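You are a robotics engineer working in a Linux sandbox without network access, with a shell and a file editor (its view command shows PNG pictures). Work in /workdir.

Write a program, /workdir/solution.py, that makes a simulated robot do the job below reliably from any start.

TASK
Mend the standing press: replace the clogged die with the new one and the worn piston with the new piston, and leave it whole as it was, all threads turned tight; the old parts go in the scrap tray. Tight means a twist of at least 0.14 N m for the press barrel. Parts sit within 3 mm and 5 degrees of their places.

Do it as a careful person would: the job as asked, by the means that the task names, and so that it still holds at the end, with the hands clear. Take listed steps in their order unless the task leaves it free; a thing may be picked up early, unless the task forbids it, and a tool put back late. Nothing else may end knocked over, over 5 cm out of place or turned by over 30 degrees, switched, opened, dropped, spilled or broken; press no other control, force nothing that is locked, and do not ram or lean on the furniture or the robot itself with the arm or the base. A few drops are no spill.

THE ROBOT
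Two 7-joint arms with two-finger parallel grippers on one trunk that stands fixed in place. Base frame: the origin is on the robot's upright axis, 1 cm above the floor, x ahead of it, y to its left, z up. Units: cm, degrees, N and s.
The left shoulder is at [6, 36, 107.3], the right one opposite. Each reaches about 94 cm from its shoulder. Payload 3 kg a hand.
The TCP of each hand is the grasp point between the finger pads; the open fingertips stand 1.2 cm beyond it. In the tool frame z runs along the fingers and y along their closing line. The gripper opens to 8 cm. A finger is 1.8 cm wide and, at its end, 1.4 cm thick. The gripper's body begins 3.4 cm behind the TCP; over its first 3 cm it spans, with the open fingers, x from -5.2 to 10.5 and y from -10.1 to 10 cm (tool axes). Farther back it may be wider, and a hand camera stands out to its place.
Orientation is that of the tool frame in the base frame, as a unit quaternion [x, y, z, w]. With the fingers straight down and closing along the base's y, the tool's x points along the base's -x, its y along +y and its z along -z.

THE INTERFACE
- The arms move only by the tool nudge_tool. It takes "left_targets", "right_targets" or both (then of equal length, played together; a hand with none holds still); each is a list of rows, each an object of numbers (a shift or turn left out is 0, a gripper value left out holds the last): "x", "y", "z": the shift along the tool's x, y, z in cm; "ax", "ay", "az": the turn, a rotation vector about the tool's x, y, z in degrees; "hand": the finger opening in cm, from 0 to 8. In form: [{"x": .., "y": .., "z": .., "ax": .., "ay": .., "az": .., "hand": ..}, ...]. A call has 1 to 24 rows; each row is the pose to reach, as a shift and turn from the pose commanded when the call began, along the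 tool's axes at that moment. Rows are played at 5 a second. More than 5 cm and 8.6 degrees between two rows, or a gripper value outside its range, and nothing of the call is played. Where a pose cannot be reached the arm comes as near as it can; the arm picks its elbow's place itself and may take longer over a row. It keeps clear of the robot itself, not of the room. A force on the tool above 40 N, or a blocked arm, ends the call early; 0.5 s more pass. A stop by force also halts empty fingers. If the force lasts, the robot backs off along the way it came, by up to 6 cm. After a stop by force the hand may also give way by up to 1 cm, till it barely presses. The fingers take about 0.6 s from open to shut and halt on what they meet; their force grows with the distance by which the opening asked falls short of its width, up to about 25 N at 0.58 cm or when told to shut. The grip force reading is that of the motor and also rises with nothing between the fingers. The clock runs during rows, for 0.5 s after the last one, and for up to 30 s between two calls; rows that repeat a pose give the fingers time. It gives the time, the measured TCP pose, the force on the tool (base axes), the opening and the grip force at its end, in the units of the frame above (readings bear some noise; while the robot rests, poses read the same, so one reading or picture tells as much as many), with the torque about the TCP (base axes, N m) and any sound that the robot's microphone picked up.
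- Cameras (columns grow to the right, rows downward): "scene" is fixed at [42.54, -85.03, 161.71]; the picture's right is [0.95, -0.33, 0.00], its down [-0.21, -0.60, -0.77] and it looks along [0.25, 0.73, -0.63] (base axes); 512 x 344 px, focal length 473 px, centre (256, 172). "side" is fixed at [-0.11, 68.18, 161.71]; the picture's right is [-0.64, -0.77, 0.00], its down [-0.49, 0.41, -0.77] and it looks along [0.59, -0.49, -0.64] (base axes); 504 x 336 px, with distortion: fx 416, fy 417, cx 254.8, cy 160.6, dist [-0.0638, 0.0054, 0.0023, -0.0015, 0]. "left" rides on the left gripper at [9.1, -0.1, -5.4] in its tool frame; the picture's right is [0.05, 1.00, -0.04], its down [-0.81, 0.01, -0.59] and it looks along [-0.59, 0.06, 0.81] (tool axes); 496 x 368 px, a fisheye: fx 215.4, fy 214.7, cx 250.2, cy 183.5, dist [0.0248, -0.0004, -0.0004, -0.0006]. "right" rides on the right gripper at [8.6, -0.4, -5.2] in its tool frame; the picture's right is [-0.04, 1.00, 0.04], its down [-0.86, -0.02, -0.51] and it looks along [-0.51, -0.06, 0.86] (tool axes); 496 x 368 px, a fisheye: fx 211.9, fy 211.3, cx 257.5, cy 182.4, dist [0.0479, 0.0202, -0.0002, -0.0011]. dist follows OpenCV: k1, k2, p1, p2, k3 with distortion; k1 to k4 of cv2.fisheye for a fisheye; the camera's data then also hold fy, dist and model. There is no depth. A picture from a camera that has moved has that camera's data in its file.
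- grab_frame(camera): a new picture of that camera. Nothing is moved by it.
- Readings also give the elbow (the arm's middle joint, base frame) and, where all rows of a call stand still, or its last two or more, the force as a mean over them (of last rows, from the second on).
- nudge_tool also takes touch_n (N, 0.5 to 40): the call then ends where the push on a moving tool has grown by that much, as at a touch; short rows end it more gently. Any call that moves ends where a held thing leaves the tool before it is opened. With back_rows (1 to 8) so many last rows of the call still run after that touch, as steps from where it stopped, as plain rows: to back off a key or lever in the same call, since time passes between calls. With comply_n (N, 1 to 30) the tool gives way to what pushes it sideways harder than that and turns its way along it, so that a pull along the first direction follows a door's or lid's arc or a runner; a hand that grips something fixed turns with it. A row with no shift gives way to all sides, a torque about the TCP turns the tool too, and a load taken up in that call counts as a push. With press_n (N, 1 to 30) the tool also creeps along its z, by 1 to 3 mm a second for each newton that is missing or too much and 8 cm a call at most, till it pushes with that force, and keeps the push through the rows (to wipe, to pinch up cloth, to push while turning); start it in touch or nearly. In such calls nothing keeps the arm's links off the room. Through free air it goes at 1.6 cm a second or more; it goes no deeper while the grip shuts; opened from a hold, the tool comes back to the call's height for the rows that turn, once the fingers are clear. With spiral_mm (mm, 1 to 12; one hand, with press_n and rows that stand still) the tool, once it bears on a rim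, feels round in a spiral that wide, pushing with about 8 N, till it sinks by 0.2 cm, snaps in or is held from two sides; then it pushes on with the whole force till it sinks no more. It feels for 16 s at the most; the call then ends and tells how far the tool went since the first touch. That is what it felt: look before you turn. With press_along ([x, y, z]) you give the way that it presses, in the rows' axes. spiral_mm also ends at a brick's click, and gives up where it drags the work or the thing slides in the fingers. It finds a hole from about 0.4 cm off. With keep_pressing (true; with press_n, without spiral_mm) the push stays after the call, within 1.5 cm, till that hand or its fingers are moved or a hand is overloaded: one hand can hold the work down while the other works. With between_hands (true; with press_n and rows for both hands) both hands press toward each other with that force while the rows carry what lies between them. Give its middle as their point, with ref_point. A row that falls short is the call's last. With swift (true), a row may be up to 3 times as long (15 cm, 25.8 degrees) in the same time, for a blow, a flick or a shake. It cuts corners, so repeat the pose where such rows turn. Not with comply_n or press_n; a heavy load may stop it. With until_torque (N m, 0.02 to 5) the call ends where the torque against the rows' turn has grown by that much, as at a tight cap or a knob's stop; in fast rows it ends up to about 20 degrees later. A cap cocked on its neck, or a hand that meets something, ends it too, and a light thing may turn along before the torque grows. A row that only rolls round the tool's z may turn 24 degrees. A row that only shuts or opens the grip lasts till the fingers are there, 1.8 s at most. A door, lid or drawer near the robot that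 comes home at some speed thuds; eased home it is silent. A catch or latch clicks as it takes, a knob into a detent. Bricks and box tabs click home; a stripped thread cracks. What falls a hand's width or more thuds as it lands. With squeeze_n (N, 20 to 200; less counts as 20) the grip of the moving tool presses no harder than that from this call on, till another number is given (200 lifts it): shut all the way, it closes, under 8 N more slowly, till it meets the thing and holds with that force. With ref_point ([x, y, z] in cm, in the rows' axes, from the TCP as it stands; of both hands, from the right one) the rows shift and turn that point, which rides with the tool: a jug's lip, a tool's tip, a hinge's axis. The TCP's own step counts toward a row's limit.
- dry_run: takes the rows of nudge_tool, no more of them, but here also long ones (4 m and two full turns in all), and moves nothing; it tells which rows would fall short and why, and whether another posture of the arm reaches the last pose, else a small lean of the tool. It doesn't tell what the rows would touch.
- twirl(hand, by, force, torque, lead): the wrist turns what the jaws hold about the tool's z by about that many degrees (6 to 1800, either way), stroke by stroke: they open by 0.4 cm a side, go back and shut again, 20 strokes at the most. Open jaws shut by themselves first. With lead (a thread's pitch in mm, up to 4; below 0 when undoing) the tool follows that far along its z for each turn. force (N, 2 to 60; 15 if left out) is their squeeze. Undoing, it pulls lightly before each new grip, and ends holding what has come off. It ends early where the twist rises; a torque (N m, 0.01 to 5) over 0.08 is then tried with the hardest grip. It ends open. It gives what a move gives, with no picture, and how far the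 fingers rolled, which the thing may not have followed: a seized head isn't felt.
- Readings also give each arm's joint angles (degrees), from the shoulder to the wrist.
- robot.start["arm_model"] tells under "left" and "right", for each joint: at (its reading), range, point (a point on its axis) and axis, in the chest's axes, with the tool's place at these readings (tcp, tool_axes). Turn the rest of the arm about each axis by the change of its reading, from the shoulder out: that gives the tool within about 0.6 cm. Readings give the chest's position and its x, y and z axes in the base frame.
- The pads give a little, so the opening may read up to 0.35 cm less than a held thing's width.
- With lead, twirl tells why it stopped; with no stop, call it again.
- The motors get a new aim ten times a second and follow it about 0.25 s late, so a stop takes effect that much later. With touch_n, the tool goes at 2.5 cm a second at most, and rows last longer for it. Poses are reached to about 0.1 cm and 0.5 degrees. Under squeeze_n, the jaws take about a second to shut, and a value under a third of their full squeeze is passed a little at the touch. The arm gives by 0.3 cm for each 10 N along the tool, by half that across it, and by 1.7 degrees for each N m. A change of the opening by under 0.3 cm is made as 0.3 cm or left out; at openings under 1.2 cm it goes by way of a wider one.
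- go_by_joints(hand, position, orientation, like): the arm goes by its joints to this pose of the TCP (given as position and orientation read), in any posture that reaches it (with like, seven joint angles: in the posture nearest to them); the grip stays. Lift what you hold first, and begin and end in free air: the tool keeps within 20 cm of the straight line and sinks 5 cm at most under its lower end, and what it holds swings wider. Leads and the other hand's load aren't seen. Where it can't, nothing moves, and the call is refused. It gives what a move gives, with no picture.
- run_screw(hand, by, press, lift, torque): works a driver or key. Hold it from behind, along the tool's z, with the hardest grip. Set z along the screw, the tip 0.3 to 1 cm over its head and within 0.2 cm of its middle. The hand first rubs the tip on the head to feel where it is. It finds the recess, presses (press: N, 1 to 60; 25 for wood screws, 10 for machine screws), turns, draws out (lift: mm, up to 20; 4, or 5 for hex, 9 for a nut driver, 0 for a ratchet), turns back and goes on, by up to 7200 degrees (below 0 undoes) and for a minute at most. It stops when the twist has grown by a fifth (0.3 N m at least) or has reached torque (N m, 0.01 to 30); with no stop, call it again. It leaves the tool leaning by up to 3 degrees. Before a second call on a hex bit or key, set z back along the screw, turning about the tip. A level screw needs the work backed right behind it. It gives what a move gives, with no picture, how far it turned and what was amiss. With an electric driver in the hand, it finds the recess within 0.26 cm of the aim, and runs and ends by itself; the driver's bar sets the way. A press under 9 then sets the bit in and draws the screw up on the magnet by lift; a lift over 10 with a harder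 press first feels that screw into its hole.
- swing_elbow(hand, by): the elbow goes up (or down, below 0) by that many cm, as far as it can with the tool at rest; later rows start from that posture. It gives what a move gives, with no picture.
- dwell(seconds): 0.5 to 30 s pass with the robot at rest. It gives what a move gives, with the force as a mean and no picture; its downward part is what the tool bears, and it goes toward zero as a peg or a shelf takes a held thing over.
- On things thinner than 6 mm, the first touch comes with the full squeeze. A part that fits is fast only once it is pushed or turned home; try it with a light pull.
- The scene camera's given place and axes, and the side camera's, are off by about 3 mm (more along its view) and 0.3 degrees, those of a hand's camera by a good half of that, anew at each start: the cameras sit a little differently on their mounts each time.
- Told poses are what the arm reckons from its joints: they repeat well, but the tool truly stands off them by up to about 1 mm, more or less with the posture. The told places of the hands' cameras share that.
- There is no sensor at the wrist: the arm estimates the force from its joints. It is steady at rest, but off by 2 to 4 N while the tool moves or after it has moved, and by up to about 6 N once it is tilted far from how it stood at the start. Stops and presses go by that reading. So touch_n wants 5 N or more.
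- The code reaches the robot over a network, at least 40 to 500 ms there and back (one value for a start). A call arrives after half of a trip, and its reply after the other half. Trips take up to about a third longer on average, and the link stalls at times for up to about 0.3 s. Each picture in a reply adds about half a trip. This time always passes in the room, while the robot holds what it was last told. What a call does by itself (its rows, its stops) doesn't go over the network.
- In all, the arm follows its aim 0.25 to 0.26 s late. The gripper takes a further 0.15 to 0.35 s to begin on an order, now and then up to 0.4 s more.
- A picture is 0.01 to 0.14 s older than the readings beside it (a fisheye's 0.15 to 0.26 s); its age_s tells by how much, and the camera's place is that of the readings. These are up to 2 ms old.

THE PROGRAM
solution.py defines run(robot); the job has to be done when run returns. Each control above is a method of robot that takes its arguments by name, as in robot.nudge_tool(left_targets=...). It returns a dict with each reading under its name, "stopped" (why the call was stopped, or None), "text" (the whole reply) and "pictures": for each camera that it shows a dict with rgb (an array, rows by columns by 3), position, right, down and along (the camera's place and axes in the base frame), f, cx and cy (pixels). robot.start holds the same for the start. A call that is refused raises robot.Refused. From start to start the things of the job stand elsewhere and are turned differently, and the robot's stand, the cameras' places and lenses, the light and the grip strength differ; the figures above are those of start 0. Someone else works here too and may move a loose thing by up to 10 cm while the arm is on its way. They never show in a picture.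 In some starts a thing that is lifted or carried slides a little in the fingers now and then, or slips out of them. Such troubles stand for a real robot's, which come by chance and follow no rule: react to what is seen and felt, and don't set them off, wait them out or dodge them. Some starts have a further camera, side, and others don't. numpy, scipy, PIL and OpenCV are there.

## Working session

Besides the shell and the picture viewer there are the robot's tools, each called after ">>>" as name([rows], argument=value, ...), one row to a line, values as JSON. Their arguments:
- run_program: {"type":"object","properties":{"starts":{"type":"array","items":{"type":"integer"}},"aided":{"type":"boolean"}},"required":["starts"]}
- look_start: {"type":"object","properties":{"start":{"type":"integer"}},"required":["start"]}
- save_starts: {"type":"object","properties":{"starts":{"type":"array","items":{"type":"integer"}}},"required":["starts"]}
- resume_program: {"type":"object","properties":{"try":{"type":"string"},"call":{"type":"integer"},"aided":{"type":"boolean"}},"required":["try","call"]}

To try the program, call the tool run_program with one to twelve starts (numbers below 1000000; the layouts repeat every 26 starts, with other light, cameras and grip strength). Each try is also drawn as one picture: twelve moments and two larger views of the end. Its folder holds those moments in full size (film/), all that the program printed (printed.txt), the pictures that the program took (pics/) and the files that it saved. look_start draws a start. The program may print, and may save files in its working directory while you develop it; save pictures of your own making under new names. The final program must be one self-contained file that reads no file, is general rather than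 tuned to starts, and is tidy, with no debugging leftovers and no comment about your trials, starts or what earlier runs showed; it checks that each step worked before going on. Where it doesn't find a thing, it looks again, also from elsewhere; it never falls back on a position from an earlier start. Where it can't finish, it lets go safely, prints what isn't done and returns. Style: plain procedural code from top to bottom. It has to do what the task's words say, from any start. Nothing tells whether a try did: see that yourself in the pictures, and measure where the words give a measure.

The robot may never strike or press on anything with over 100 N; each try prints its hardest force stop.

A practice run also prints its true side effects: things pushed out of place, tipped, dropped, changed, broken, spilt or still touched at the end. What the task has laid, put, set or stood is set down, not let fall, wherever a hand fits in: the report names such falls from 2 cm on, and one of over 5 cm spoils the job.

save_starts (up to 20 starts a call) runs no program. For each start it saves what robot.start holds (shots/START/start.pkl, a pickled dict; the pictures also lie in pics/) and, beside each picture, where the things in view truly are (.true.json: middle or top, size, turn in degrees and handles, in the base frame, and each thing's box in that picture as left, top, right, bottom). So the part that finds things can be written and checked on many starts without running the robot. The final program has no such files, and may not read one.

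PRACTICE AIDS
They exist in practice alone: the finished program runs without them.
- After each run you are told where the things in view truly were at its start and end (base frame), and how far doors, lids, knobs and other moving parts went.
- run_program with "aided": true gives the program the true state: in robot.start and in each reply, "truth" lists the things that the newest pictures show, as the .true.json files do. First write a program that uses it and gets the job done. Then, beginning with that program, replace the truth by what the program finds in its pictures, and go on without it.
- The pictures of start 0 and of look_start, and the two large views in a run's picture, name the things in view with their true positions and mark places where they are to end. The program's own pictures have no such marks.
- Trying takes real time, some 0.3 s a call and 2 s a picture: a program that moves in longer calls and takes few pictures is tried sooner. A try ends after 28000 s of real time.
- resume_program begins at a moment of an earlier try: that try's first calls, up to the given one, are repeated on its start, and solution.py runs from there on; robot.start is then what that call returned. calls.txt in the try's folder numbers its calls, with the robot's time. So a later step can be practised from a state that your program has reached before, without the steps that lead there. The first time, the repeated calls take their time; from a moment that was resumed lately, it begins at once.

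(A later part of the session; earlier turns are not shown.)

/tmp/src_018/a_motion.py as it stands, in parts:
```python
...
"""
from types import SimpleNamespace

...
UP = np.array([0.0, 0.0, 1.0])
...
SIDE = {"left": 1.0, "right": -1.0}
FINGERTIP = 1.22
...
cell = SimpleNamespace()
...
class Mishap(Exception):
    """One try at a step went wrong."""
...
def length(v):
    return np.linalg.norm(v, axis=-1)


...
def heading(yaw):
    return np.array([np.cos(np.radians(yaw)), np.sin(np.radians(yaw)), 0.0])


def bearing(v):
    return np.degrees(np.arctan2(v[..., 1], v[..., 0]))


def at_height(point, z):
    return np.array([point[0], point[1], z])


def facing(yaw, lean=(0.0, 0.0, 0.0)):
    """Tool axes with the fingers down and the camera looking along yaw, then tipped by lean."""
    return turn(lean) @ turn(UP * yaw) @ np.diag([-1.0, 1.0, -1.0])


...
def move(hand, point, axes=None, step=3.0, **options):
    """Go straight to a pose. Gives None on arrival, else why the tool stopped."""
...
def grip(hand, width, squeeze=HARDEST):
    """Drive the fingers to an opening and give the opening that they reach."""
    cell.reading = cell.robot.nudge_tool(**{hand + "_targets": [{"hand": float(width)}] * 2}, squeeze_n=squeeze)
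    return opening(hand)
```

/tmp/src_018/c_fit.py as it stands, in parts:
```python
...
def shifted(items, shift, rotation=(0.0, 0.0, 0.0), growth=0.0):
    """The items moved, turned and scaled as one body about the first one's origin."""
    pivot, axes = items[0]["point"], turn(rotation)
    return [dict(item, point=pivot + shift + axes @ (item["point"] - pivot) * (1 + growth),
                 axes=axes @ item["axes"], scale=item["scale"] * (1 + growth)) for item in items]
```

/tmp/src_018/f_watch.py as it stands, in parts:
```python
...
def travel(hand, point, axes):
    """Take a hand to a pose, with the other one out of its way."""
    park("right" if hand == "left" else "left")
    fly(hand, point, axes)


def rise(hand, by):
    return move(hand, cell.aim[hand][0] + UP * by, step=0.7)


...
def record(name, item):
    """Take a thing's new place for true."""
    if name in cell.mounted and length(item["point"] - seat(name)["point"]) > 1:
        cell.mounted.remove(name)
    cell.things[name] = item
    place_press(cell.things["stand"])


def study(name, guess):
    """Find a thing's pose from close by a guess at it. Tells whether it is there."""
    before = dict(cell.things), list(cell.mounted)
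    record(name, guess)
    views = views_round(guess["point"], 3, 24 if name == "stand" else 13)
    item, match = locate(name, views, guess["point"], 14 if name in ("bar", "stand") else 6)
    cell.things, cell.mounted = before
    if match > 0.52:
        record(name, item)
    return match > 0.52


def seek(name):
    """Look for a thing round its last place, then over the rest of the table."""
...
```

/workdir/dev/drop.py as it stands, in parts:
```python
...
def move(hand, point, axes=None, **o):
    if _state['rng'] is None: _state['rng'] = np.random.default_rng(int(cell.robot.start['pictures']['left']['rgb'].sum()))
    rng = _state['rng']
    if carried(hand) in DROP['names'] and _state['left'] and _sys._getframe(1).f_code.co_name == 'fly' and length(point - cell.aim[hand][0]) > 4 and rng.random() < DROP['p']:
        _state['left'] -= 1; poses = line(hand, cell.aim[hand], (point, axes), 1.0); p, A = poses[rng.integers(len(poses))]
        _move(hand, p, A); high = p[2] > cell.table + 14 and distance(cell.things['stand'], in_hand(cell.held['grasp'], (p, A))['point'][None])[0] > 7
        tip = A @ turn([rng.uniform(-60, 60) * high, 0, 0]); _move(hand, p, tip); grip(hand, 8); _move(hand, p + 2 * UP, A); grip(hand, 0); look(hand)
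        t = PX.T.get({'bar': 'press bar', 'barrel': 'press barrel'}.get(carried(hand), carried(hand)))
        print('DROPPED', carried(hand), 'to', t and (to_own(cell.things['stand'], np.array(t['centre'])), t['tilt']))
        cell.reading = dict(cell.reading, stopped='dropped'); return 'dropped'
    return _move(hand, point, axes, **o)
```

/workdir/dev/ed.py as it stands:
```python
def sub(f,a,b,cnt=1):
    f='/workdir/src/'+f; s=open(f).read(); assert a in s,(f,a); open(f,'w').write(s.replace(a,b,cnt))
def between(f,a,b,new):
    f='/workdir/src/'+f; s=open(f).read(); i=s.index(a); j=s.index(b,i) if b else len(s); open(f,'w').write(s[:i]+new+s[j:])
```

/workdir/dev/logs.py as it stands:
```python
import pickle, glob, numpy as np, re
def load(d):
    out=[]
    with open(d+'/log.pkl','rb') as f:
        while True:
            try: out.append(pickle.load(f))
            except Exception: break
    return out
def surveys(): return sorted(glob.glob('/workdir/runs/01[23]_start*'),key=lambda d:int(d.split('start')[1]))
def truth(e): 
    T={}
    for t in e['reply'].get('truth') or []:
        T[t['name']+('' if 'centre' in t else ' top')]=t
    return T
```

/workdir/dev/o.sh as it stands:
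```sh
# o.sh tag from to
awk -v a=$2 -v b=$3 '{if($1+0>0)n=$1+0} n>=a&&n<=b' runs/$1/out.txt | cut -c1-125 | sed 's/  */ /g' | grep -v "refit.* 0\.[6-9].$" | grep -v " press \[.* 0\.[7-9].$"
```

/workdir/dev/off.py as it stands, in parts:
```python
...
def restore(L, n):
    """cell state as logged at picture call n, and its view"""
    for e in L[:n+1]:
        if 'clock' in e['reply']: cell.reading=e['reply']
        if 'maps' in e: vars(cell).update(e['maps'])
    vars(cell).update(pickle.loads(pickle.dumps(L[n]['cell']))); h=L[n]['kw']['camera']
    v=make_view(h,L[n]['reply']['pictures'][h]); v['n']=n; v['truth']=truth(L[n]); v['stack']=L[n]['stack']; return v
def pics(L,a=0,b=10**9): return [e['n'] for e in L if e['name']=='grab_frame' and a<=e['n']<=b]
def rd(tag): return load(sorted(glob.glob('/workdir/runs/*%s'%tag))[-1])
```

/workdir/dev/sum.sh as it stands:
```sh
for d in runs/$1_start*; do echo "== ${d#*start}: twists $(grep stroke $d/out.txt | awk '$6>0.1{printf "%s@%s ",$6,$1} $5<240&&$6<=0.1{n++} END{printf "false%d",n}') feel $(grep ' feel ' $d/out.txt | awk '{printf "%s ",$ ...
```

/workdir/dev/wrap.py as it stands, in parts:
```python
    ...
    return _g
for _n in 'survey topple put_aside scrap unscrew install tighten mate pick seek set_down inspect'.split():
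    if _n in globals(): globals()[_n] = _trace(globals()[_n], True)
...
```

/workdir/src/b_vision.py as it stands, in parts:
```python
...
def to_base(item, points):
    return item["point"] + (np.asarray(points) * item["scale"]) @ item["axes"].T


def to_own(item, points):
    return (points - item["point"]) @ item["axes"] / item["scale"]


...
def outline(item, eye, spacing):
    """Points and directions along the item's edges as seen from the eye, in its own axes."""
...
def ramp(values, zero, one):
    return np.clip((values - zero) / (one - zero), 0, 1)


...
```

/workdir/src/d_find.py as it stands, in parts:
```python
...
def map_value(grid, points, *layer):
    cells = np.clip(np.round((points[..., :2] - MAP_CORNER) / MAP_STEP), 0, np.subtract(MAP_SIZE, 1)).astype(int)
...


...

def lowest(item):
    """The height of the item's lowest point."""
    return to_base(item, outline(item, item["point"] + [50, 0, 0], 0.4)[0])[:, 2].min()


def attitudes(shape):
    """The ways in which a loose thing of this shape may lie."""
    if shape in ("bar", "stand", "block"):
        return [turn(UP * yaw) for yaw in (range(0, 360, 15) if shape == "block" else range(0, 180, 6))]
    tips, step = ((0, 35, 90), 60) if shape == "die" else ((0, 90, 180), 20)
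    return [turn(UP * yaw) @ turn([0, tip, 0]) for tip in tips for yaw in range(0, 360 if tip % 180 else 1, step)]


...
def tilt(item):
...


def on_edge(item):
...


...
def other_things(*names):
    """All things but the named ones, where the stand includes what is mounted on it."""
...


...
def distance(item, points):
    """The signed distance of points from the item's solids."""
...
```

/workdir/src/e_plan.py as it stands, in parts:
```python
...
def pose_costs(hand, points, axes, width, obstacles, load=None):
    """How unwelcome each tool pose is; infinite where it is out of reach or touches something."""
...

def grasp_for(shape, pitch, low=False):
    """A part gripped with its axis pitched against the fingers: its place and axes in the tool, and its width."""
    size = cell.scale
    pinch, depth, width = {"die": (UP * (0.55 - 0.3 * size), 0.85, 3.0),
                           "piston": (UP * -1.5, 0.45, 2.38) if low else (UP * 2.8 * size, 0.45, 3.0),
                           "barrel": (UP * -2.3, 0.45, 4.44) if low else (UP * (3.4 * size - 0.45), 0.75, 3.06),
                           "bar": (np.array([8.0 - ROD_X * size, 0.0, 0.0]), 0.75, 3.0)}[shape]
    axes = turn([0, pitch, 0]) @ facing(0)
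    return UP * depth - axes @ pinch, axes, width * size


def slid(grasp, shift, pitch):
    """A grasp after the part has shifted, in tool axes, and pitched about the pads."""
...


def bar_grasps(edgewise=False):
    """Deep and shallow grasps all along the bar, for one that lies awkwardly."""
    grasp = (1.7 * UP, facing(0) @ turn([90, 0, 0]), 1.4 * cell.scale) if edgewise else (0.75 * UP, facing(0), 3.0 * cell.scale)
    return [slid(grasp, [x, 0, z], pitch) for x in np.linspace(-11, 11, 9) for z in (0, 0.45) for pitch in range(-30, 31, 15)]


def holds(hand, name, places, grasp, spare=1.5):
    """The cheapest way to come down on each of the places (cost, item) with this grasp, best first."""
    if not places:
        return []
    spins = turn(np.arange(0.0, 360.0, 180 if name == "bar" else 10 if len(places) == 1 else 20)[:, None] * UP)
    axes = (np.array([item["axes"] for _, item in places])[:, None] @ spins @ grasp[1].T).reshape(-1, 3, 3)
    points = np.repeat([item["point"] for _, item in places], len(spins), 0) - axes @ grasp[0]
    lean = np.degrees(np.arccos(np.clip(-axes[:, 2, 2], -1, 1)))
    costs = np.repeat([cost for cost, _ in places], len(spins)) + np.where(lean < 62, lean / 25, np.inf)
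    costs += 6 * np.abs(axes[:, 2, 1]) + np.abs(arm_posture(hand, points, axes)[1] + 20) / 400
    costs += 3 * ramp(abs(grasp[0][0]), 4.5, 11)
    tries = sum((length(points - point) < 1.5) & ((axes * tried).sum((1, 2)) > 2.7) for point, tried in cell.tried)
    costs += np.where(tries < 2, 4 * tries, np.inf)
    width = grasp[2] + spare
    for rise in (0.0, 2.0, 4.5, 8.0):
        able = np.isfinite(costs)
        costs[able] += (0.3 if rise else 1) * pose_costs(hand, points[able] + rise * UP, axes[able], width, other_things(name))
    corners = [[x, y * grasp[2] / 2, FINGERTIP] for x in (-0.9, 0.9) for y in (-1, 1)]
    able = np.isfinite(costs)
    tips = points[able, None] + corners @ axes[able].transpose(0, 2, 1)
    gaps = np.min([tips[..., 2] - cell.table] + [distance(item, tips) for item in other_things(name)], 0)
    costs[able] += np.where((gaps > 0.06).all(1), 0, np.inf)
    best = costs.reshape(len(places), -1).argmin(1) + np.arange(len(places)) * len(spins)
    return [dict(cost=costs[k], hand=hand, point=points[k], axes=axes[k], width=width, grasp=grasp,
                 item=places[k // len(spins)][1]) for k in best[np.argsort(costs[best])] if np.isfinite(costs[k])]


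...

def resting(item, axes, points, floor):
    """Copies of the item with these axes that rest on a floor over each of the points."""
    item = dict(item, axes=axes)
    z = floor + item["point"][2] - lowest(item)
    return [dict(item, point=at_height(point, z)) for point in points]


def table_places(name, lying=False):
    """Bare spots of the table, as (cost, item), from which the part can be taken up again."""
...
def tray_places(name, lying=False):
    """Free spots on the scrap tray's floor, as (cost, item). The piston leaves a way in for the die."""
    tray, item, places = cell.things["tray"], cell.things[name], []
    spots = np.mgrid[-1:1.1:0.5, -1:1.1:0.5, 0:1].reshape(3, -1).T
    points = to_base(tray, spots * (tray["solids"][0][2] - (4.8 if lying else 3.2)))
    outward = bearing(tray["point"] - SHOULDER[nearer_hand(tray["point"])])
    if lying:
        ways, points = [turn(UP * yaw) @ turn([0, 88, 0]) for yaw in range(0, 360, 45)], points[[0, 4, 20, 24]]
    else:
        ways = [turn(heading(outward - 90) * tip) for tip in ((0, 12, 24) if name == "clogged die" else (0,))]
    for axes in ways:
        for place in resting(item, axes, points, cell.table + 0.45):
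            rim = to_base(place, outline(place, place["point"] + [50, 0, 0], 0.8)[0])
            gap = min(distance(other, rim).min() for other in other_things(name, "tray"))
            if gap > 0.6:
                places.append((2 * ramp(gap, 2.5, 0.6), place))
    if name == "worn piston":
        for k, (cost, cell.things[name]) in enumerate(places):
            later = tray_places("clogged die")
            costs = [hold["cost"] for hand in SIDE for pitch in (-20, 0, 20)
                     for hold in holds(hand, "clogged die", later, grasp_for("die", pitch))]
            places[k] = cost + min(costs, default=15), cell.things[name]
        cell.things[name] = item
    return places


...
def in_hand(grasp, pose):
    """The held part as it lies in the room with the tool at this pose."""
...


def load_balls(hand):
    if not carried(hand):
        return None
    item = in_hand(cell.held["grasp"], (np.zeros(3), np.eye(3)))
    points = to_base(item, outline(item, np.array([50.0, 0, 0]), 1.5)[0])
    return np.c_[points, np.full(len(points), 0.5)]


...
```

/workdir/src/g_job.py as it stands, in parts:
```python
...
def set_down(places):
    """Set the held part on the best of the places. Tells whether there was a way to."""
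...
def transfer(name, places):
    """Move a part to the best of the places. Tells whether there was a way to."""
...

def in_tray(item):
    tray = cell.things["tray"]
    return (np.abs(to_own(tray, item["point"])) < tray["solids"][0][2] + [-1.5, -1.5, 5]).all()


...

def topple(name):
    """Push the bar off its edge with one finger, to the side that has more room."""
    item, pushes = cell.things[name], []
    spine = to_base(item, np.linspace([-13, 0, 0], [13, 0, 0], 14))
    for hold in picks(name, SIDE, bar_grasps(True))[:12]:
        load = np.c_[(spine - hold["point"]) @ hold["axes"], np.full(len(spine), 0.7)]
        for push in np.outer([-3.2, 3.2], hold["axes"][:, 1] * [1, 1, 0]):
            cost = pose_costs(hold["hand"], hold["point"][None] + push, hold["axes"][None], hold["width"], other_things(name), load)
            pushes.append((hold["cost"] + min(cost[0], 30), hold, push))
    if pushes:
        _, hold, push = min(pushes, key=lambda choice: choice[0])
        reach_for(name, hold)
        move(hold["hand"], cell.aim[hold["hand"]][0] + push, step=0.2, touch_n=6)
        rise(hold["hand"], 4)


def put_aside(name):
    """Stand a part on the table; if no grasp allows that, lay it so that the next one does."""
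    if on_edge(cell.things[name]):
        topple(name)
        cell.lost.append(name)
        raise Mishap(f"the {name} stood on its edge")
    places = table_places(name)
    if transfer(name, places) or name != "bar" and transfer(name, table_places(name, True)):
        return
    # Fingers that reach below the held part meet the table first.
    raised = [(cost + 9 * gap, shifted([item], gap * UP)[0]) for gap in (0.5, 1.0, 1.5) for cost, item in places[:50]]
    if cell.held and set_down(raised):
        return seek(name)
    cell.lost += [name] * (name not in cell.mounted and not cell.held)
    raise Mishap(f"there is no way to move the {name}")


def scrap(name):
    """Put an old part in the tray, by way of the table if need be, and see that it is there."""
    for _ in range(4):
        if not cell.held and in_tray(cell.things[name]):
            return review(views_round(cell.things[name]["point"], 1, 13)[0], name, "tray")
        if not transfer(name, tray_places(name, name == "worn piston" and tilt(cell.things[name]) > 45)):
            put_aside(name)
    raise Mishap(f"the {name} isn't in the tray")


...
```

>>> run_program(starts=[26,51,27,31,38,44,29,47], aided=true)

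```text
start 26: the program ran to its end; ended at 572 s after 252 calls; force stops 0; side effects: none; picture: runs/020_start26/film.png
truly, at the start (base frame, cm): press stand middle [66.0, 9.6, 80.5], turned -87.0 degrees; new die middle [80.2, 30.3, 74.9], turned -109.0 degrees; new piston middle [67.2, 27.4, 76.4], turned -162.0 degrees; press bar middle [66.0, 9.6, 86.7], turned -87.0 degrees; press barrel middle [66.0, 9.6, 80.8], turned -87.0 degrees; worn piston middle [66.0, 9.6, 82.7], turned -87.0 degrees; scrap tray top [71.0, -13.9, 73.5], turned -90.0 degrees; spares block middle [76.3, 31.9, 74.4], turned -88.0 degrees; folded red t-shirt middle [68.3, 54.2, 76.2], turned -84.0 degrees; folded white t-shirt middle [68.0, 54.5, 74.1], turned -87.0 degrees; scrap tray middle [71.0, -13.9, 74.6], turned -90.0 degrees; metal ring mould middle [77.0, 6.4, 74.0], turned -95.0 degrees
truly, at the end (base frame, cm): press stand middle [66.0, 9.6, 80.5], turned -87.0 degrees; new die middle [80.2, 30.3, 74.9], turned -109.0 degrees; new piston middle [67.2, 27.4, 76.4], turned -162.0 degrees; press bar middle [66.1, 9.6, 86.7], turned -87.0 degrees; press barrel middle [66.0, 9.6, 80.8], turned -87.0 degrees; worn piston middle [66.0, 9.6, 82.7], turned -87.0 degrees; scrap tray top [71.0, -13.9, 73.5], turned -90.0 degrees; folded red t-shirt middle [68.3, 54.2, 76.2], turned -84.0 degrees; folded white t-shirt middle [68.0, 54.5, 74.1], turned -87.0 degrees; square tray middle [73.0, -36.6, 74.4], turned -85.0 degrees
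The press is mended. | 253 calls 775 s

start 51: the program ran to its end; ended at 572 s after 267 calls; force stops 0; side effects: none; picture: runs/020_start51/film.png
truly, at the start (base frame, cm): press stand middle [67.7, 24.7, 82.3], turned -77.0 degrees; new die middle [72.0, 43.1, 76.4], turned 89.0 degrees; new piston middle [65.5, 49.7, 78.0], turned 126.0 degrees; press bar middle [67.7, 24.7, 88.8], turned -77.0 degrees; press barrel middle [67.7, 24.7, 82.7], turned -149.0 degrees; worn piston middle [67.7, 24.7, 84.5], turned -77.0 degrees; scrap tray top [75.2, 1.5, 74.9], turned -91.0 degrees
truly, at the end (base frame, cm): press stand middle [67.7, 24.7, 82.3], turned -77.0 degrees; new die middle [72.0, 43.1, 76.4], turned 89.0 degrees; new piston middle [65.5, 49.7, 78.0], turned 126.0 degrees; press bar middle [67.7, 24.7, 88.8], turned 104.0 degrees; press barrel middle [67.7, 24.7, 82.7], turned -149.0 degrees; worn piston middle [67.7, 24.7, 84.5], turned -77.0 degrees; scrap tray top [75.2, 1.5, 74.9], turned -91.0 degrees; folded red t-shirt middle [62.0, 69.2, 77.5], turned -75.0 degrees; spares block middle [72.7, 50.3, 75.9], turned -118.0 degrees; folded white t-shirt middle [61.7, 69.5, 75.5], turned -78.0 degrees
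The press is mended. | 268 calls 863 s

start 27: the program ran to its end; ended at 2102 s after 669 calls; force stops 0; side effects: hp bar on the floor; hp bar was dropped, not set down; picture: runs/020_start27/film.png
truly, at the start (base frame, cm): press stand middle [72.2, 3.9, 81.6], turned -110.0 degrees; new die middle [81.9, 26.1, 74.5], turned -169.0 degrees; new piston middle [82.2, 32.2, 77.3], turned -56.0 degrees; press bar middle [72.2, 3.9, 88.1], turned -110.0 degrees; press barrel middle [72.2, 3.9, 81.9], turned -110.0 degrees; worn piston middle [72.2, 3.9, 83.8], turned -110.0 degrees; scrap tray top [71.7, -19.9, 74.1], turned -112.0 degrees; spares block middle [70.6, 27.9, 75.2], turned -84.0 degrees; folded red t-shirt middle [73.2, 49.0, 76.9], turned -88.0 degrees; folded white t-shirt middle [72.9, 49.3, 74.8], turned -90.0 degrees; scrap tray middle [71.7, -19.9, 75.1], turned -112.0 degrees
truly, at the end (base frame, cm): press stand middle [72.7, 4.9, 81.6], turned -110.0 degrees; new die middle [81.9, 26.1, 74.5], turned -169.0 degrees; new piston middle [82.2, 32.2, 77.3], turned -56.0 degrees; press bar middle [21.1, 42.8, 0.5], turned 25.0 degrees; press barrel middle [72.7, 4.9, 81.9], turned -110.0 degrees; worn piston middle [72.6, 4.8, 83.8], turned -120.0 degrees; scrap tray top [71.7, -19.9, 74.1], turned -112.0 degrees; folded red t-shirt middle [73.2, 49.0, 76.9], turned -88.0 degrees; square tray middle [71.9, -45.1, 75.1], turned -87.0 degrees; folded white t-shirt middle [72.9, 49.3, 74.8], turned -90.0 degrees; spares block middle [70.6, 27.9, 75.2], turned -84.0 degrees
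Stopped, as the bar is nowhere to be seen. Not done: install bar, inspect bar, scrap worn  | 670 calls 2438 s

start 31: the program ran to its end; ended at 538 s after 228 calls; force stops 0; side effects: none; picture: runs/020_start31/film.png
truly, at the start (base frame, cm): press stand middle [66.4, -9.2, 81.6], turned -92.0 degrees; new die middle [74.5, 12.0, 76.0], turned -143.0 degrees; new piston middle [79.0, 16.6, 77.5], turned -170.0 degrees; press bar middle [66.4, -9.2, 87.6], turned -92.0 degrees; press barrel middle [66.4, -9.2, 81.8], turned -92.0 degrees; worn piston middle [66.4, -9.2, 83.6], turned -92.0 degrees; scrap tray top [76.9, -32.6, 74.6], turned -89.0 degrees; scrap tray middle [76.9, -32.6, 75.6], turned -89.0 degrees; metal ring mould middle [75.4, -13.1, 75.1], turned -107.0 degrees; square tray middle [62.3, -54.3, 75.6], turned -98.0 degrees; metal ring mould middle [83.4, -46.6, 75.1], turned -155.0 degrees; spares block middle [72.4, 14.5, 75.5], turned -95.0 degrees
truly, at the end (base frame, cm): press stand middle [66.4, -9.2, 81.6], turned -91.0 degrees; new die middle [74.5, 12.0, 76.0], turned -143.0 degrees; new piston middle [79.0, 16.6, 77.5], turned -170.0 degrees; press bar middle [66.4, -9.2, 87.6], turned -91.0 degrees; press barrel middle [66.4, -9.2, 81.8], turned -91.0 degrees; worn piston middle [66.5, -9.2, 83.6], turned -91.0 degrees; scrap tray top [76.9, -32.6, 74.6], turned -89.0 degrees; square tray middle [62.3, -54.3, 75.6], turned -98.0 degrees
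The press is mended. | 229 calls 719 s

start 38: the program ran to its end; ended at 414 s after 209 calls; force stops 0; side effects: none; picture: runs/020_start38/film.png
truly, at the start (base frame, cm): press stand middle [63.5, 0.9, 81.2], turned -90.0 degrees; new die middle [66.1, 18.5, 73.9], turned 27.0 degrees; new piston middle [74.9, 29.2, 78.1], turned -160.0 degrees; press bar middle [63.5, 0.9, 87.9], turned -90.0 degrees; press barrel middle [63.5, 0.9, 81.5], turned -90.0 degrees; worn piston middle [63.5, 0.9, 83.5], turned -90.0 degrees; scrap tray top [73.1, -23.0, 73.5], turned -93.0 degrees; scrap tray middle [73.1, -23.0, 74.6], turned -93.0 degrees; spares block middle [72.2, 26.7, 74.6], turned -78.0 degrees; folded red t-shirt middle [66.7, 46.6, 76.2], turned -85.0 degrees; metal ring mould middle [74.9, -1.3, 74.1], turned -95.0 degrees
truly, at the end (base frame, cm): press stand middle [63.5, 0.9, 81.2], turned -90.0 degrees; new die middle [66.1, 18.5, 73.9], turned 27.0 degrees; new piston middle [74.9, 29.2, 78.1], turned -160.0 degrees; press bar middle [63.5, 0.8, 87.9], turned -90.0 degrees; press barrel middle [63.5, 0.9, 81.5], turned -90.0 degrees; worn piston middle [63.5, 0.9, 83.5], turned -90.0 degrees; scrap tray top [73.1, -23.0, 73.5], turned -93.0 degrees; folded red t-shirt middle [66.7, 46.6, 76.2], turned -85.0 degrees; folded white t-shirt middle [66.4, 47.0, 74.2], turned -87.0 degrees; square tray middle [70.4, -45.8, 74.5], turned -83.0 degrees
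The press is mended. | 210 calls 512 s

start 44: the program ran to its end; ended at 761 s after 276 calls; force stops 0; side effects: none; picture: runs/020_start44/film.png
truly, at the start (base frame, cm): press stand middle [65.4, 9.3, 81.6], turned -76.0 degrees; new die middle [66.6, 28.3, 75.0], turned -172.0 degrees; new piston middle [77.4, 35.7, 78.7], turned -73.0 degrees; press bar middle [65.4, 9.3, 87.5], turned -76.0 degrees; press barrel middle [65.4, 9.3, 81.8], turned -76.0 degrees; worn piston middle [65.4, 9.3, 83.6], turned -76.0 degrees; scrap tray top [80.8, -10.3, 74.7], turned -88.0 degrees; scrap tray middle [80.8, -10.3, 75.7], turned -88.0 degrees; square tray middle [73.1, -38.1, 75.7], turned -89.0 degrees
truly, at the end (base frame, cm): press stand middle [65.4, 9.3, 81.6], turned -76.0 degrees; new die middle [66.6, 28.3, 75.0], turned -172.0 degrees; new piston middle [77.4, 35.7, 78.7], turned -73.0 degrees; press bar middle [65.4, 9.3, 87.5], turned -76.0 degrees; press barrel middle [65.4, 9.3, 81.8], turned -76.0 degrees; worn piston middle [65.4, 9.3, 83.6], turned -76.0 degrees; scrap tray top [80.8, -10.3, 74.7], turned -88.0 degrees; folded red t-shirt middle [67.3, 54.9, 77.5], turned -83.0 degrees; folded white t-shirt middle [66.9, 55.2, 75.4], turned -86.0 degrees; square tray middle [73.1, -38.1, 75.7], turned -89.0 degrees; spares block middle [74.5, 35.9, 75.7], turned -83.0 degrees
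The press is mended. | 277 calls 978 s

start 29: the program ran to its end; ended at 2076 s after 602 calls; force stops 0; side effects: none; picture: runs/020_start29/film.png
truly, at the start (base frame, cm): press stand middle [61.8, 12.0, 82.0], turned -89.0 degrees; new die middle [76.3, 37.9, 76.6], turned -23.0 degrees; new piston middle [69.0, 33.1, 78.1], turned 79.0 degrees; press bar middle [61.8, 12.0, 87.9], turned -89.0 degrees; press barrel middle [61.8, 12.0, 82.3], turned 129.0 degrees; worn piston middle [61.8, 12.0, 84.0], turned -89.0 degrees; scrap tray top [73.9, -9.1, 75.2], turned -89.0 degrees; scrap tray middle [73.9, -9.1, 76.2], turned -89.0 degrees; metal ring mould middle [76.2, 8.6, 75.9], turned -93.0 degrees; square tray middle [74.3, -35.5, 76.1], turned -84.0 degrees
truly, at the end (base frame, cm): press stand middle [61.8, 12.0, 82.0], turned -89.0 degrees; new die middle [76.3, 37.9, 76.6], turned -23.0 degrees; new piston middle [69.0, 33.1, 78.1], turned 79.0 degrees; press bar middle [68.7, 13.4, 75.5], turned -84.0 degrees; press barrel middle [61.8, 12.0, 82.3], turned 129.0 degrees; worn piston middle [61.8, 12.0, 84.0], turned -89.0 degrees; scrap tray top [73.9, -9.1, 75.2], turned -89.0 degrees; folded red t-shirt middle [65.9, 56.1, 77.9], turned -82.0 degrees; folded white t-shirt middle [65.6, 56.5, 75.9], turned -85.0 degrees; spares block middle [73.3, 37.1, 76.1], turned -70.0 degrees; square tray middle [74.3, -35.5, 76.1], turned -84.0 degrees
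Stopped, as too many tries. Not done: put_aside bar, scrap worn piston, unscrew barrel, pu | 603 calls 2666 s

start 47: the program ran to its end; ended at 787 s after 312 calls; force stops 0; side effects: none; picture: runs/020_start47/film.png
truly, at the start (base frame, cm): press stand middle [77.2, 15.3, 80.8], turned -73.0 degrees; new die middle [67.7, 35.7, 75.1], turned -139.0 degrees; new piston middle [76.1, 38.6, 76.7], turned -45.0 degrees; press bar middle [77.2, 15.3, 87.1], turned -73.0 degrees; press barrel middle [77.2, 15.3, 81.1], turned -73.0 degrees; worn piston middle [77.2, 15.3, 83.0], turned -73.0 degrees; scrap tray top [74.2, -10.1, 73.6], turned -74.0 degrees; spares block middle [69.7, 37.6, 74.6], turned -73.0 degrees
truly, at the end (base frame, cm): press stand middle [77.3, 15.3, 80.8], turned -73.0 degrees; new die middle [67.7, 35.7, 75.1], turned -139.0 degrees; new piston middle [76.1, 38.6, 76.7], turned -45.0 degrees; press bar middle [77.3, 15.3, 87.2], turned -73.0 degrees; press barrel middle [77.3, 15.3, 81.1], turned -73.0 degrees; worn piston middle [77.3, 15.3, 83.0], turned -73.0 degrees; scrap tray top [74.2, -10.1, 73.6], turned -74.0 degrees; folded red t-shirt middle [66.3, 57.3, 76.3], turned -83.0 degrees; folded white t-shirt middle [65.9, 57.6, 74.2], turned -85.0 degrees; spares block middle [69.7, 37.6, 74.6], turned -73.0 degrees; square tray middle [73.1, -33.4, 74.7], turned -84.0 degrees
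The press is mended. | 313 calls 1064 s
```

```bash
cd /workdir && sh dev/sum.sh 020 | grep -v "(dropped)" | sed 's/twists false0//; s/(array//' | cut -c1-130 | uniq -f1; sh dev/o.sh 020_start27 85 330 | grep -v "lower left\|grasp" | head -24
```

```text
== 26:  feel 0.17 0.00  pecks 3 bumps 
   85 DROPPED bar to ([ 4.02, -8.01,  4.09]), 14)
   124 DROPPED bar to ([  9.45, -11.26,   3.48]), 13)
   164 DROPPED bar to ([  9.42, -11.98,   3.48]), 12)
== 27:  feel 0.25  pecks 0 0 0 bumps 
   113 DROPPED bar to ([ 6.42, 12.01,  1.58]), 90)
   146 install bar: the bar stood on its edge
   180 DROPPED bar to ([ 5.39, 15.73,  0.79]), 0)
   223 DROPPED bar to ([ 19.02,  60.53, -72.26]), 0)
   257 install bar: there is no way to move the bar
   351 install bar: not seen in place: bar
   413 install bar: there is no way to move the bar
== 29:  feel 0.05  pecks 0 bumps 
   86 DROPPED bar to ([ 1.39, -7.48,  0.8 ]), 180)
   121 put_aside bar: there is no way to move the bar
== 31:  feel 0.17 0.02  pecks 0 0 3 bumps 
   113 DROPPED bar to ([23.94,  9.97,  0.81]), 180)
   153 DROPPED bar to ([17.85,  5.93,  0.81]), 180)
== 38:  feel 0.01 0.01  pecks 0 3 bumps 
   120 DROPPED bar to ([ 14.25, -20.89,   0.83]), 180)
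== 44:  feel 0.23 0.00  pecks 0 3 bumps 
   86 DROPPED bar to ([  1.63, -14.11,   1.53]), 90)
   124 put_aside bar: the bar stood on its edge
   182 DROPPED bar to ([  1.54, -10.55,   2.28]), 8)
   216 install bar: not seen in place: bar
== 47:  feel -0.03 0.00  pecks 0 0 3 bumps 
   93 DROPPED bar to ([ 0.48, 12.28,  0.75]), 0)
   155 DROPPED bar to ([ 3.29, 11.75,  1.56]), 90)
   211 install bar: the bar stood on its edge
   246 DROPPED bar to ([ 3.37, 13.42,  0.75]), 180)
== 51:  feel 0.21 -0.01  pecks 0 0 3 bumps 
   92 DROPPED bar to ([ 3.9 , -8.32,  4.1 ]), 166)
   161 DROPPED bar to ([ 15.24, -18.2 ,   5.18]), 180)
   199 DROPPED bar to ([ 15.4 , -17.93,  21.74]), 164)
92 == set_down t192
104 == install bar t211
104 == pick bar left lean0 c1.4 t211
113 == mate bar t224
DROPPED bar to (array([ 6.42, 12.01, 1.58]), 90)
install bar: the left hand stopped on its way (dropped)
122 == seek bar t238
133 locate bar -> [62.96 14.06 75.22] t90 0.88
142 locate bar -> [62.98 14.05 75.22] t90 0.89
143 == install bar t296
143 == put_aside bar t296
143 == topple bar t296
install bar: the bar stood on its edge
151 == seek bar t343
160 locate bar -> [61.25 14.36 74.41] t0 0.92
169 locate bar -> [61.23 14.38 74.41] t0 0.92
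170 == install bar t396
170 == pick bar left lean0 c1.4 t396
180 == mate bar t440
DROPPED bar to (array([ 5.39, 15.73, 0.79]), 0)
install bar: the left hand stopped on its way (dropped)
189 == seek bar t454
203 locate bar -> [59.12 14.38 74.41] t0 0.92
212 locate bar -> [59.09 14.39 74.41] t0 0.93
```

```bash
cd /workdir && python - <<'E'
exec(open('/workdir/dev/ed.py').read())
between('g_job.py','def topple','def scrap','''def put_aside(name):
    """Stand a part on the table; if no grasp allows that, lay it or push it so that the next one does."""
    places = table_places(name)
    if transfer(name, places) or name != "bar" and transfer(name, table_places(name, True)):
        return
    # Fingers that reach below the held part meet the table first.
    raised = [(cost + 9 * gap, shifted([item], gap * UP)[0]) for gap in (0.5, 1.0, 1.5) for cost, item in places[:50]]
    if cell.held and set_down(raised):
        return seek(name)
    if not cell.held and name not in cell.mounted:
        cell.lost.append(name)
        shove(name)
    raise Mishap(f"there is no way to move the {name} as it lies")


''')
sub('g_job.py','''def in_tray(item):''','''def shove(name):
    """Push a part that no grasp can take into the open, with shut fingers. A bar on its edge topples."""
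    for _, hand, start, end, axes in pushes(name)[:1]:
        cell.tried.append((start, axes))
        grip(hand, 0)
        travel(hand, start + 4 * UP, axes)
        if not move(hand, start, axes, step=0.2, touch_n=6):
            move(hand, end, axes, step=0.2, touch_n=6)
        rise(hand, 4)


def in_tray(item):''')
sub('e_plan.py','''    tries = sum((length(points - point) < 1.5) & ((axes * tried).sum((1, 2)) > 2.7) for point, tried in cell.tried)
    costs += np.where(tries < 2, 4 * tries, np.inf)
''','''    costs += repeat_costs(points, axes)
''')
sub('e_plan.py','''def grasp_for(''','''def repeat_costs(points, axes):
    """A pose that has been tried in vain is unwelcome, and after two tries ruled out."""
    tries = sum((length(points - point) < 1.5) & ((axes * tried).sum((-1, -2)) > 2.7) for point, tried in cell.tried)
    return np.where(tries < 2, 4 * tries, np.inf)


def grasp_for(''')
sub('e_plan.py','''def resting(''','''def pushes(name):
    """The ways to push a part toward more room, as (cost, hand, start, end, axes), best first."""
    item, others, rim, found = cell.things[name], other_things(name), edge_points(cell.things[name], 1.0), []
    level, far = (item["point"][2] + 0.6, 2.5) if on_edge(item) else (lowest(item) + 0.5, 4.5)
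    for yaw in bearing(item["axes"][:, 0]) + np.arange(0, 360, 90 if name == "bar" else 20):
        way = heading(yaw)
        rooms = [min(distance(other, rim + t * way).min() for other in others) for t in np.linspace(0, far, 4)]
        cost = 3 * ramp(rooms[-1], 6, 0) + 20 * ramp(min(rooms) - min(rooms[0], 0), -0.1, -0.5)
        cost += 10 * (2 - map_value(cell.bare, rim + far * way).mean() - map_value(cell.top, rim + 2 * far * way).mean())
        start = at_height(item["point"], level + FINGERTIP) + (((rim - item["point"]) @ way).min() - 1.7) * way
        points = start + np.vstack([np.outer([8, 4.5, 2], UP), np.outer(np.linspace(0, far + 0.8, 5), way)])
        for hand, about, lean in itertools.product(SIDE, (0, 180), (-15, 0, 15)):
            axes = np.array([facing(yaw + about, lean * heading(yaw + 90))] * len(points))
            costs = np.r_[pose_costs(hand, points[:4], axes[:4], 0, [item]), pose_costs(hand, points, axes, 0, others)]
            found.append((cost + costs.max() + repeat_costs(start, axes[0]), hand, start, points[-1], axes[0]))
    return sorted((push for push in found if np.isfinite(push[0])), key=lambda push: push[0])


def resting(''')
sub('a_motion.py','from types import','import itertools\nfrom types import')
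between('d_find.py','def lowest','def attitudes','''def edge_points(item, spacing):
    """Points in the room along all edges of an item."""
    return to_base(item, outline(item, to_base(item, [50.0, 0.0, 0.0]), spacing)[0])


def lowest(item):
    return edge_points(item, 0.4)[:, 2].min()


''')
sub('e_plan.py','''            rim = to_base(place, outline(place, place["point"] + [50, 0, 0], 0.8)[0])
''','''            rim = edge_points(place, 0.8)
''')
sub('e_plan.py','''    item = in_hand(cell.held["grasp"], (np.zeros(3), np.eye(3)))
    points = to_base(item, outline(item, np.array([50.0, 0, 0]), 1.5)[0])
''','''    points = edge_points(in_hand(cell.held["grasp"], (np.zeros(3), np.eye(3))), 1.5)
''')
E
sed -i "s/survey topple put/survey shove put/" dev/wrap.py
grep "locate bar" runs/020*/out.txt | awk '{printf "%s/%s ",$(NF-1),$NF}'; echo; python - <<'E'
exec(open('dev/off.py').read())
import time
for tag,n in (('020_start29',135),('020_start27',142),('020_start44',124),('020_start47',205)):
    L=rd(tag); restore(L,pics(L,0,n)[-1]); cell.tried=[]; st=cell.things['stand']; t=time.time()
    print(tag,to_own(st,cell.things['bar']['point']),tilt(cell.things['bar']))
    for c,h,a,b,A in pushes('bar')[:3]: print('  %.1f'%c,h,to_own(st,a),to_own(st,b),A[:,2])
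E
```

```text
t15/0.85 t14/0.87 t13/0.86 t13/0.88 t12/0.85 t12/0.88 t90/0.88 t90/0.89 t0/0.92 t0/0.92 t0/0.92 t0/0.93 t3/0.57 t2/0.59 t2/0.54 t2/0.58 t93/0.38 t21/0.17 t1/0.32 t63/0.24 t4/0.58 t91/0.63 t19/0.10 t1/0.27 t4/0.33 t4/0.59 t5/0.54 t28/0.60 None/0.00 t41/0.25 t8/0.26 t4/0.55 t3/0.48 t15/0.16 t14/0.59 t4/0.57 t90/0.31 t35/0.26 t48/0.36 t51/0.19 t4/0.52 t4/0.53 t3/0.54 t3/0.47 t37/0.26 t61/0.45 t11/0.33 t4/0.48 t27/0.51 t20/0.19 None/0.00 t0/0.88 t0/0.86 t0/0.88 t0/0.85 t0/0.88 t0/0.85 t0/0.86 t0/0.85 t0/0.85 t0/0.84 t0/0.87 t0/0.83 t0/0.86 t0/0.85 t0/0.86 t0/0.85 t0/0.85 t0/0.84 t0/0.87 t0/0.84 t0/0.86 t0/0.84 t0/0.87 t0/0.84 t0/0.86 t0/0.84 t0/0.88 t0/0.84 t0/0.86 t0/0.85 t0/0.85 t0/0.85 t0/0.85 t0/0.84 t0/0.88 t0/0.84 t0/0.86 t0/0.85 t0/0.87 t0/0.84 t0/0.86 t0/0.84 t0/0.87 t0/0.84 t0/0.86 t0/0.85 t0/0.86 t0/0.85 t0/0.93 t0/0.92 t0/0.91 t0/0.91 t0/0.89 t0/0.89 t90/0.83 t90/0.89 t0/0.88 t0/0.90 t7/0.84 t8/0.87 t0/0.87 t0/0.88 t0/0.91 t0/0.93 t90/0.87 t128/0.35 t90/0.81 t90/0.91 t0/0.93 t0/0.93 t0/0.90 t0/0.91 t15/0.82 t14/0.85 t0/0.88 t0/0.91 t0/0.88 t0/0.91 
020_start29 [ 1.43 -7.52  0.7 ] 1.860206716376803e-08
020_start27 [ 6.37 12.03  1.5 ] 90.00000000930171
  2.5 left [21.32 14.63  3.3 ] [18.11 14.07  3.3 ] [ 0.  0. -1.]
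  4.9 left [21.32 14.63  3.3 ] [18.11 14.07  3.3 ] [ 0.04  0.25 -0.97]
  5.0 left [21.32 14.63  3.3 ] [18.11 14.07  3.3 ] [-0.04 -0.25 -0.97]
020_start44 [  1.66 -14.13   1.5 ] 89.99999999139837
  1.8 left [  0.94 -11.71   3.45] [  1.94 -15.1    3.45] [ 0.  0. -1.]
  1.9 left [  0.94 -11.71   3.45] [  1.94 -15.1    3.45] [ 0.22  0.13 -0.97]
  3.0 left [  2.37 -16.54   3.45] [  1.37 -13.16   3.45] [ 0.22  0.13 -0.97]
020_start47 [ 3.27 11.75  1.5 ] 90.00000004551049
  0.2 left [2.97 9.35 3.34] [ 3.38 12.66  3.34] [ 0.26  0.04 -0.97]
  0.2 right [2.97 9.35 3.34] [ 3.38 12.66  3.34] [ 0.26  0.04 -0.97]
  0.2 left [2.97 9.35 3.34] [ 3.38 12.66  3.34] [ 0.  0. -1.]
```

```bash
cd /workdir && python - <<'E'
exec(open('dev/off.py').read())
L=rd('020_start29'); restore(L,pics(L,0,135)[-1]); cell.tried=[]; st=cell.things['stand']; print(cell.mounted,cell.held,{k:to_own(st,v['point']) for k,v in cell.things.items()})
_p=pose_costs
def pose_costs(hand,points,axes,*a):
    r=_p(hand,points,axes,*a)
    if hand=='left' and axes[0][2,2]<-.99: print(to_own(st,points[3]),r)
    return r
pushes('bar')
E
```

```text
['worn piston', 'barrel', 'clogged die'] None {'stand': array([0., 0., 0.]), 'bar': array([ 1.43, -7.52,  0.7 ]), 'worn piston': array([0.  , 0.  , 9.95]), 'barrel': array([0.  , 0.  , 8.05]), 'clogged die': array([0.  , 0.  , 5.75]), 'tray': array([-22.94, -12.69,   0.  ]), 'block': array([ 26.89, -12.99,  -0.03]), 'new piston': array([22.68, -8.31,  3.5 ]), 'new die': array([ 27.64, -16.28,   1.82])}
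[-13.85  -8.81   1.86] [inf inf inf inf]
[-13.85  -8.81   1.86] [inf inf inf inf inf inf inf inf]
[-13.85  -8.81   1.86] [0.   0.   0.   0.57]
[-13.85  -8.81   1.86] [2.92  inf  inf  inf  inf  inf  inf  inf]
[  1.71 -10.85   1.86] [0.   0.   0.   0.57]
[  1.71 -10.85   1.86] [0.   0.   0.   0.55 0.55 3.13  inf  inf]
[  1.71 -10.85   1.86] [0.   0.   0.   0.57]
[  1.71 -10.85   1.86] [2.24  inf  inf  inf  inf  inf  inf  inf]
[16.71 -6.23  1.86] [0.   0.   0.   0.57]
[16.71 -6.23  1.86] [0.   0.95 1.02 1.57  inf  inf  inf  inf]
[16.71 -6.23  1.86] [0.   0.   0.   0.57]
[16.71 -6.23  1.86] [0.   0.95 1.02  inf  inf  inf  inf  inf]
[ 1.15 -4.2   1.86] [0.   0.   0.   0.57]
[ 1.15 -4.2   1.86] [0.64  inf  inf  inf  inf  inf  inf  inf]
[ 1.15 -4.2   1.86] [0.   0.   0.   0.57]
[ 1.15 -4.2   1.86] [0.93  inf  inf  inf  inf  inf 1.7  0.55]
```

```bash
cd /workdir && python - <<'E'
exec(open('/workdir/dev/ed.py').read())
between('e_plan.py','def pushes','def resting(','''def pushes(name):
    """The ways to push a part toward more room, as (cost, hand, start, end, axes), best first."""
    item, others, rim, found = cell.things[name], other_things(name), edge_points(cell.things[name], 1.0), []
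    level, far = (item["point"][2] + 0.6, 2.5) if on_edge(item) else (lowest(item) + 0.5, 4.5)
    if name == "bar":
        aims = [(yaw, x) for yaw in (90, 270) for x in range(-8, 9, 2)] + [(0, 0), (180, 0)] * (not on_edge(item))
    else:
        aims = [(yaw, 0) for yaw in range(0, 360, 20)]
    for yaw, x in aims:
        way = heading(yaw + bearing(item["axes"][:, 0]))
        rooms = [min(distance(other, rim + t * way).min() for other in others) for t in np.linspace(0, far, 4)]
        cost = abs(x) / 8 + 3 * ramp(rooms[-1], 6, 0) + 20 * ramp(min(rooms) - min(rooms[0], 0), -0.1, -0.5)
        cost += 10 * (2 - map_value(cell.bare, rim + far * way).mean() - map_value(cell.top, rim + 2 * far * way).mean())
        back = at_height(to_base(item, [x, 0, 0]), level + FINGERTIP) + ((rim - item["point"]) @ way).min() * way
        for hand, about, lean in itertools.product(SIDE, range(0, 360, 45), (-15, 0, 15)):
            start = back - (2.7 if about % 180 else 1.4) * way
            points = start + np.vstack([np.outer([8, 4.5, 2], UP), np.outer(np.linspace(0, far + 0.5, 5), way)])
            axes = np.array([facing(bearing(way) + about, lean * np.cross(UP, way))] * len(points))
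            costs = np.r_[pose_costs(hand, points[:4], axes[:4], 0, [item]), pose_costs(hand, points, axes, 0, others)]
            found.append((cost + costs.max() + repeat_costs(start, axes[0]), hand, start, points[-1], axes[0]))
    return sorted((push for push in found if push[0] < 20), key=lambda push: push[0])


''')
between('e_plan.py','def bar_grasps','def holds(','''def bar_grasps():
    """Deep and shallow grasps all along the bar, for one that lies awkwardly."""
    middle = 0.75 * UP, facing(0), 3.0 * cell.scale
    return [slid(middle, [x, 0, z], pitch) for x in np.linspace(-11, 11, 9) for z in (0, 0.45) for pitch in range(-30, 31, 15)]


''')
sub('f_watch.py','''    if match > 0.52:
        record(name, item)
    return match > 0.52
''','''    found = match > (0.66 if name == "bar" else 0.52)
    if found:
        record(name, item)
    return found
''')
E
python - <<'E'
exec(open('dev/off.py').read())
import time
for tag,n in (('020_start29',135),('020_start27',142),('020_start44',124),('020_start47',205)):
    L=rd(tag); restore(L,pics(L,0,n)[-1]); cell.tried=[]; st=cell.things['stand']; t=time.time()
    print(tag,to_own(st,cell.things['bar']['point']),tilt(cell.things['bar']))
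    for c,h,a,b,A in pushes('bar')[:2]: print('  %.1f'%c,h,to_own(st,a),to_own(st,b),A[:,2],'%.0fs'%(time.time()-t))
E
```

```text
020_start29 [ 1.43 -7.52  0.7 ] 1.860206716376803e-08
  3.9 left [-4.8  -5.02  1.86] [ -4.35 -10.41   1.86] [-0.26 -0.03 -0.97] 2s
  4.0 left [-6.8  -5.19  1.86] [ -6.34 -10.58   1.86] [-0.26 -0.03 -0.97] 2s
020_start27 [ 6.37 12.03  1.5 ] 90.00000000930171
  6.1 left [6.94 8.71 3.3 ] [ 6.44 11.63  3.3 ] [ 0.25 -0.04 -0.97] 1s
  6.2 left [6.94 8.71 3.3 ] [ 6.44 11.63  3.3 ] [ 0.  0. -1.] 1s
020_start44 [  1.66 -14.13   1.5 ] 89.99999999139837
  1.7 left [  0.64 -10.68   3.45] [  1.55 -13.76   3.45] [ 0.  0. -1.] 1s
  1.8 left [  0.64 -10.68   3.45] [  1.55 -13.76   3.45] [ 0.  0. -1.] 1s
020_start47 [ 3.27 11.75  1.5 ] 90.00000004551049
  0.0 left [2.84 8.34 3.34] [ 3.22 11.36  3.34] [ 0.26  0.04 -0.97] 1s
  0.0 left [2.84 8.34 3.34] [ 3.22 11.36  3.34] [ 0.26  0.04 -0.97] 1s
```

```bash
cd /workdir && sed -i "s/^DROP = .*/DROP = dict(names=tuple(PARTS), count=3, steps=None, p=0.25)/" dev/drop.py && sed -i "s/high = p\[2\] > cell.table + 14/high = p[2] > cell.table + 12/; s/\[0\] > 7/[0] > 9/; s/rng.uniform(-60, 60)/rng.uniform(-40, 40)/" dev/drop.py && cat src/*.py dev/wrap.py dev/drop.py > solution.py && python -c "import solution"
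```

```text
(no output)
```

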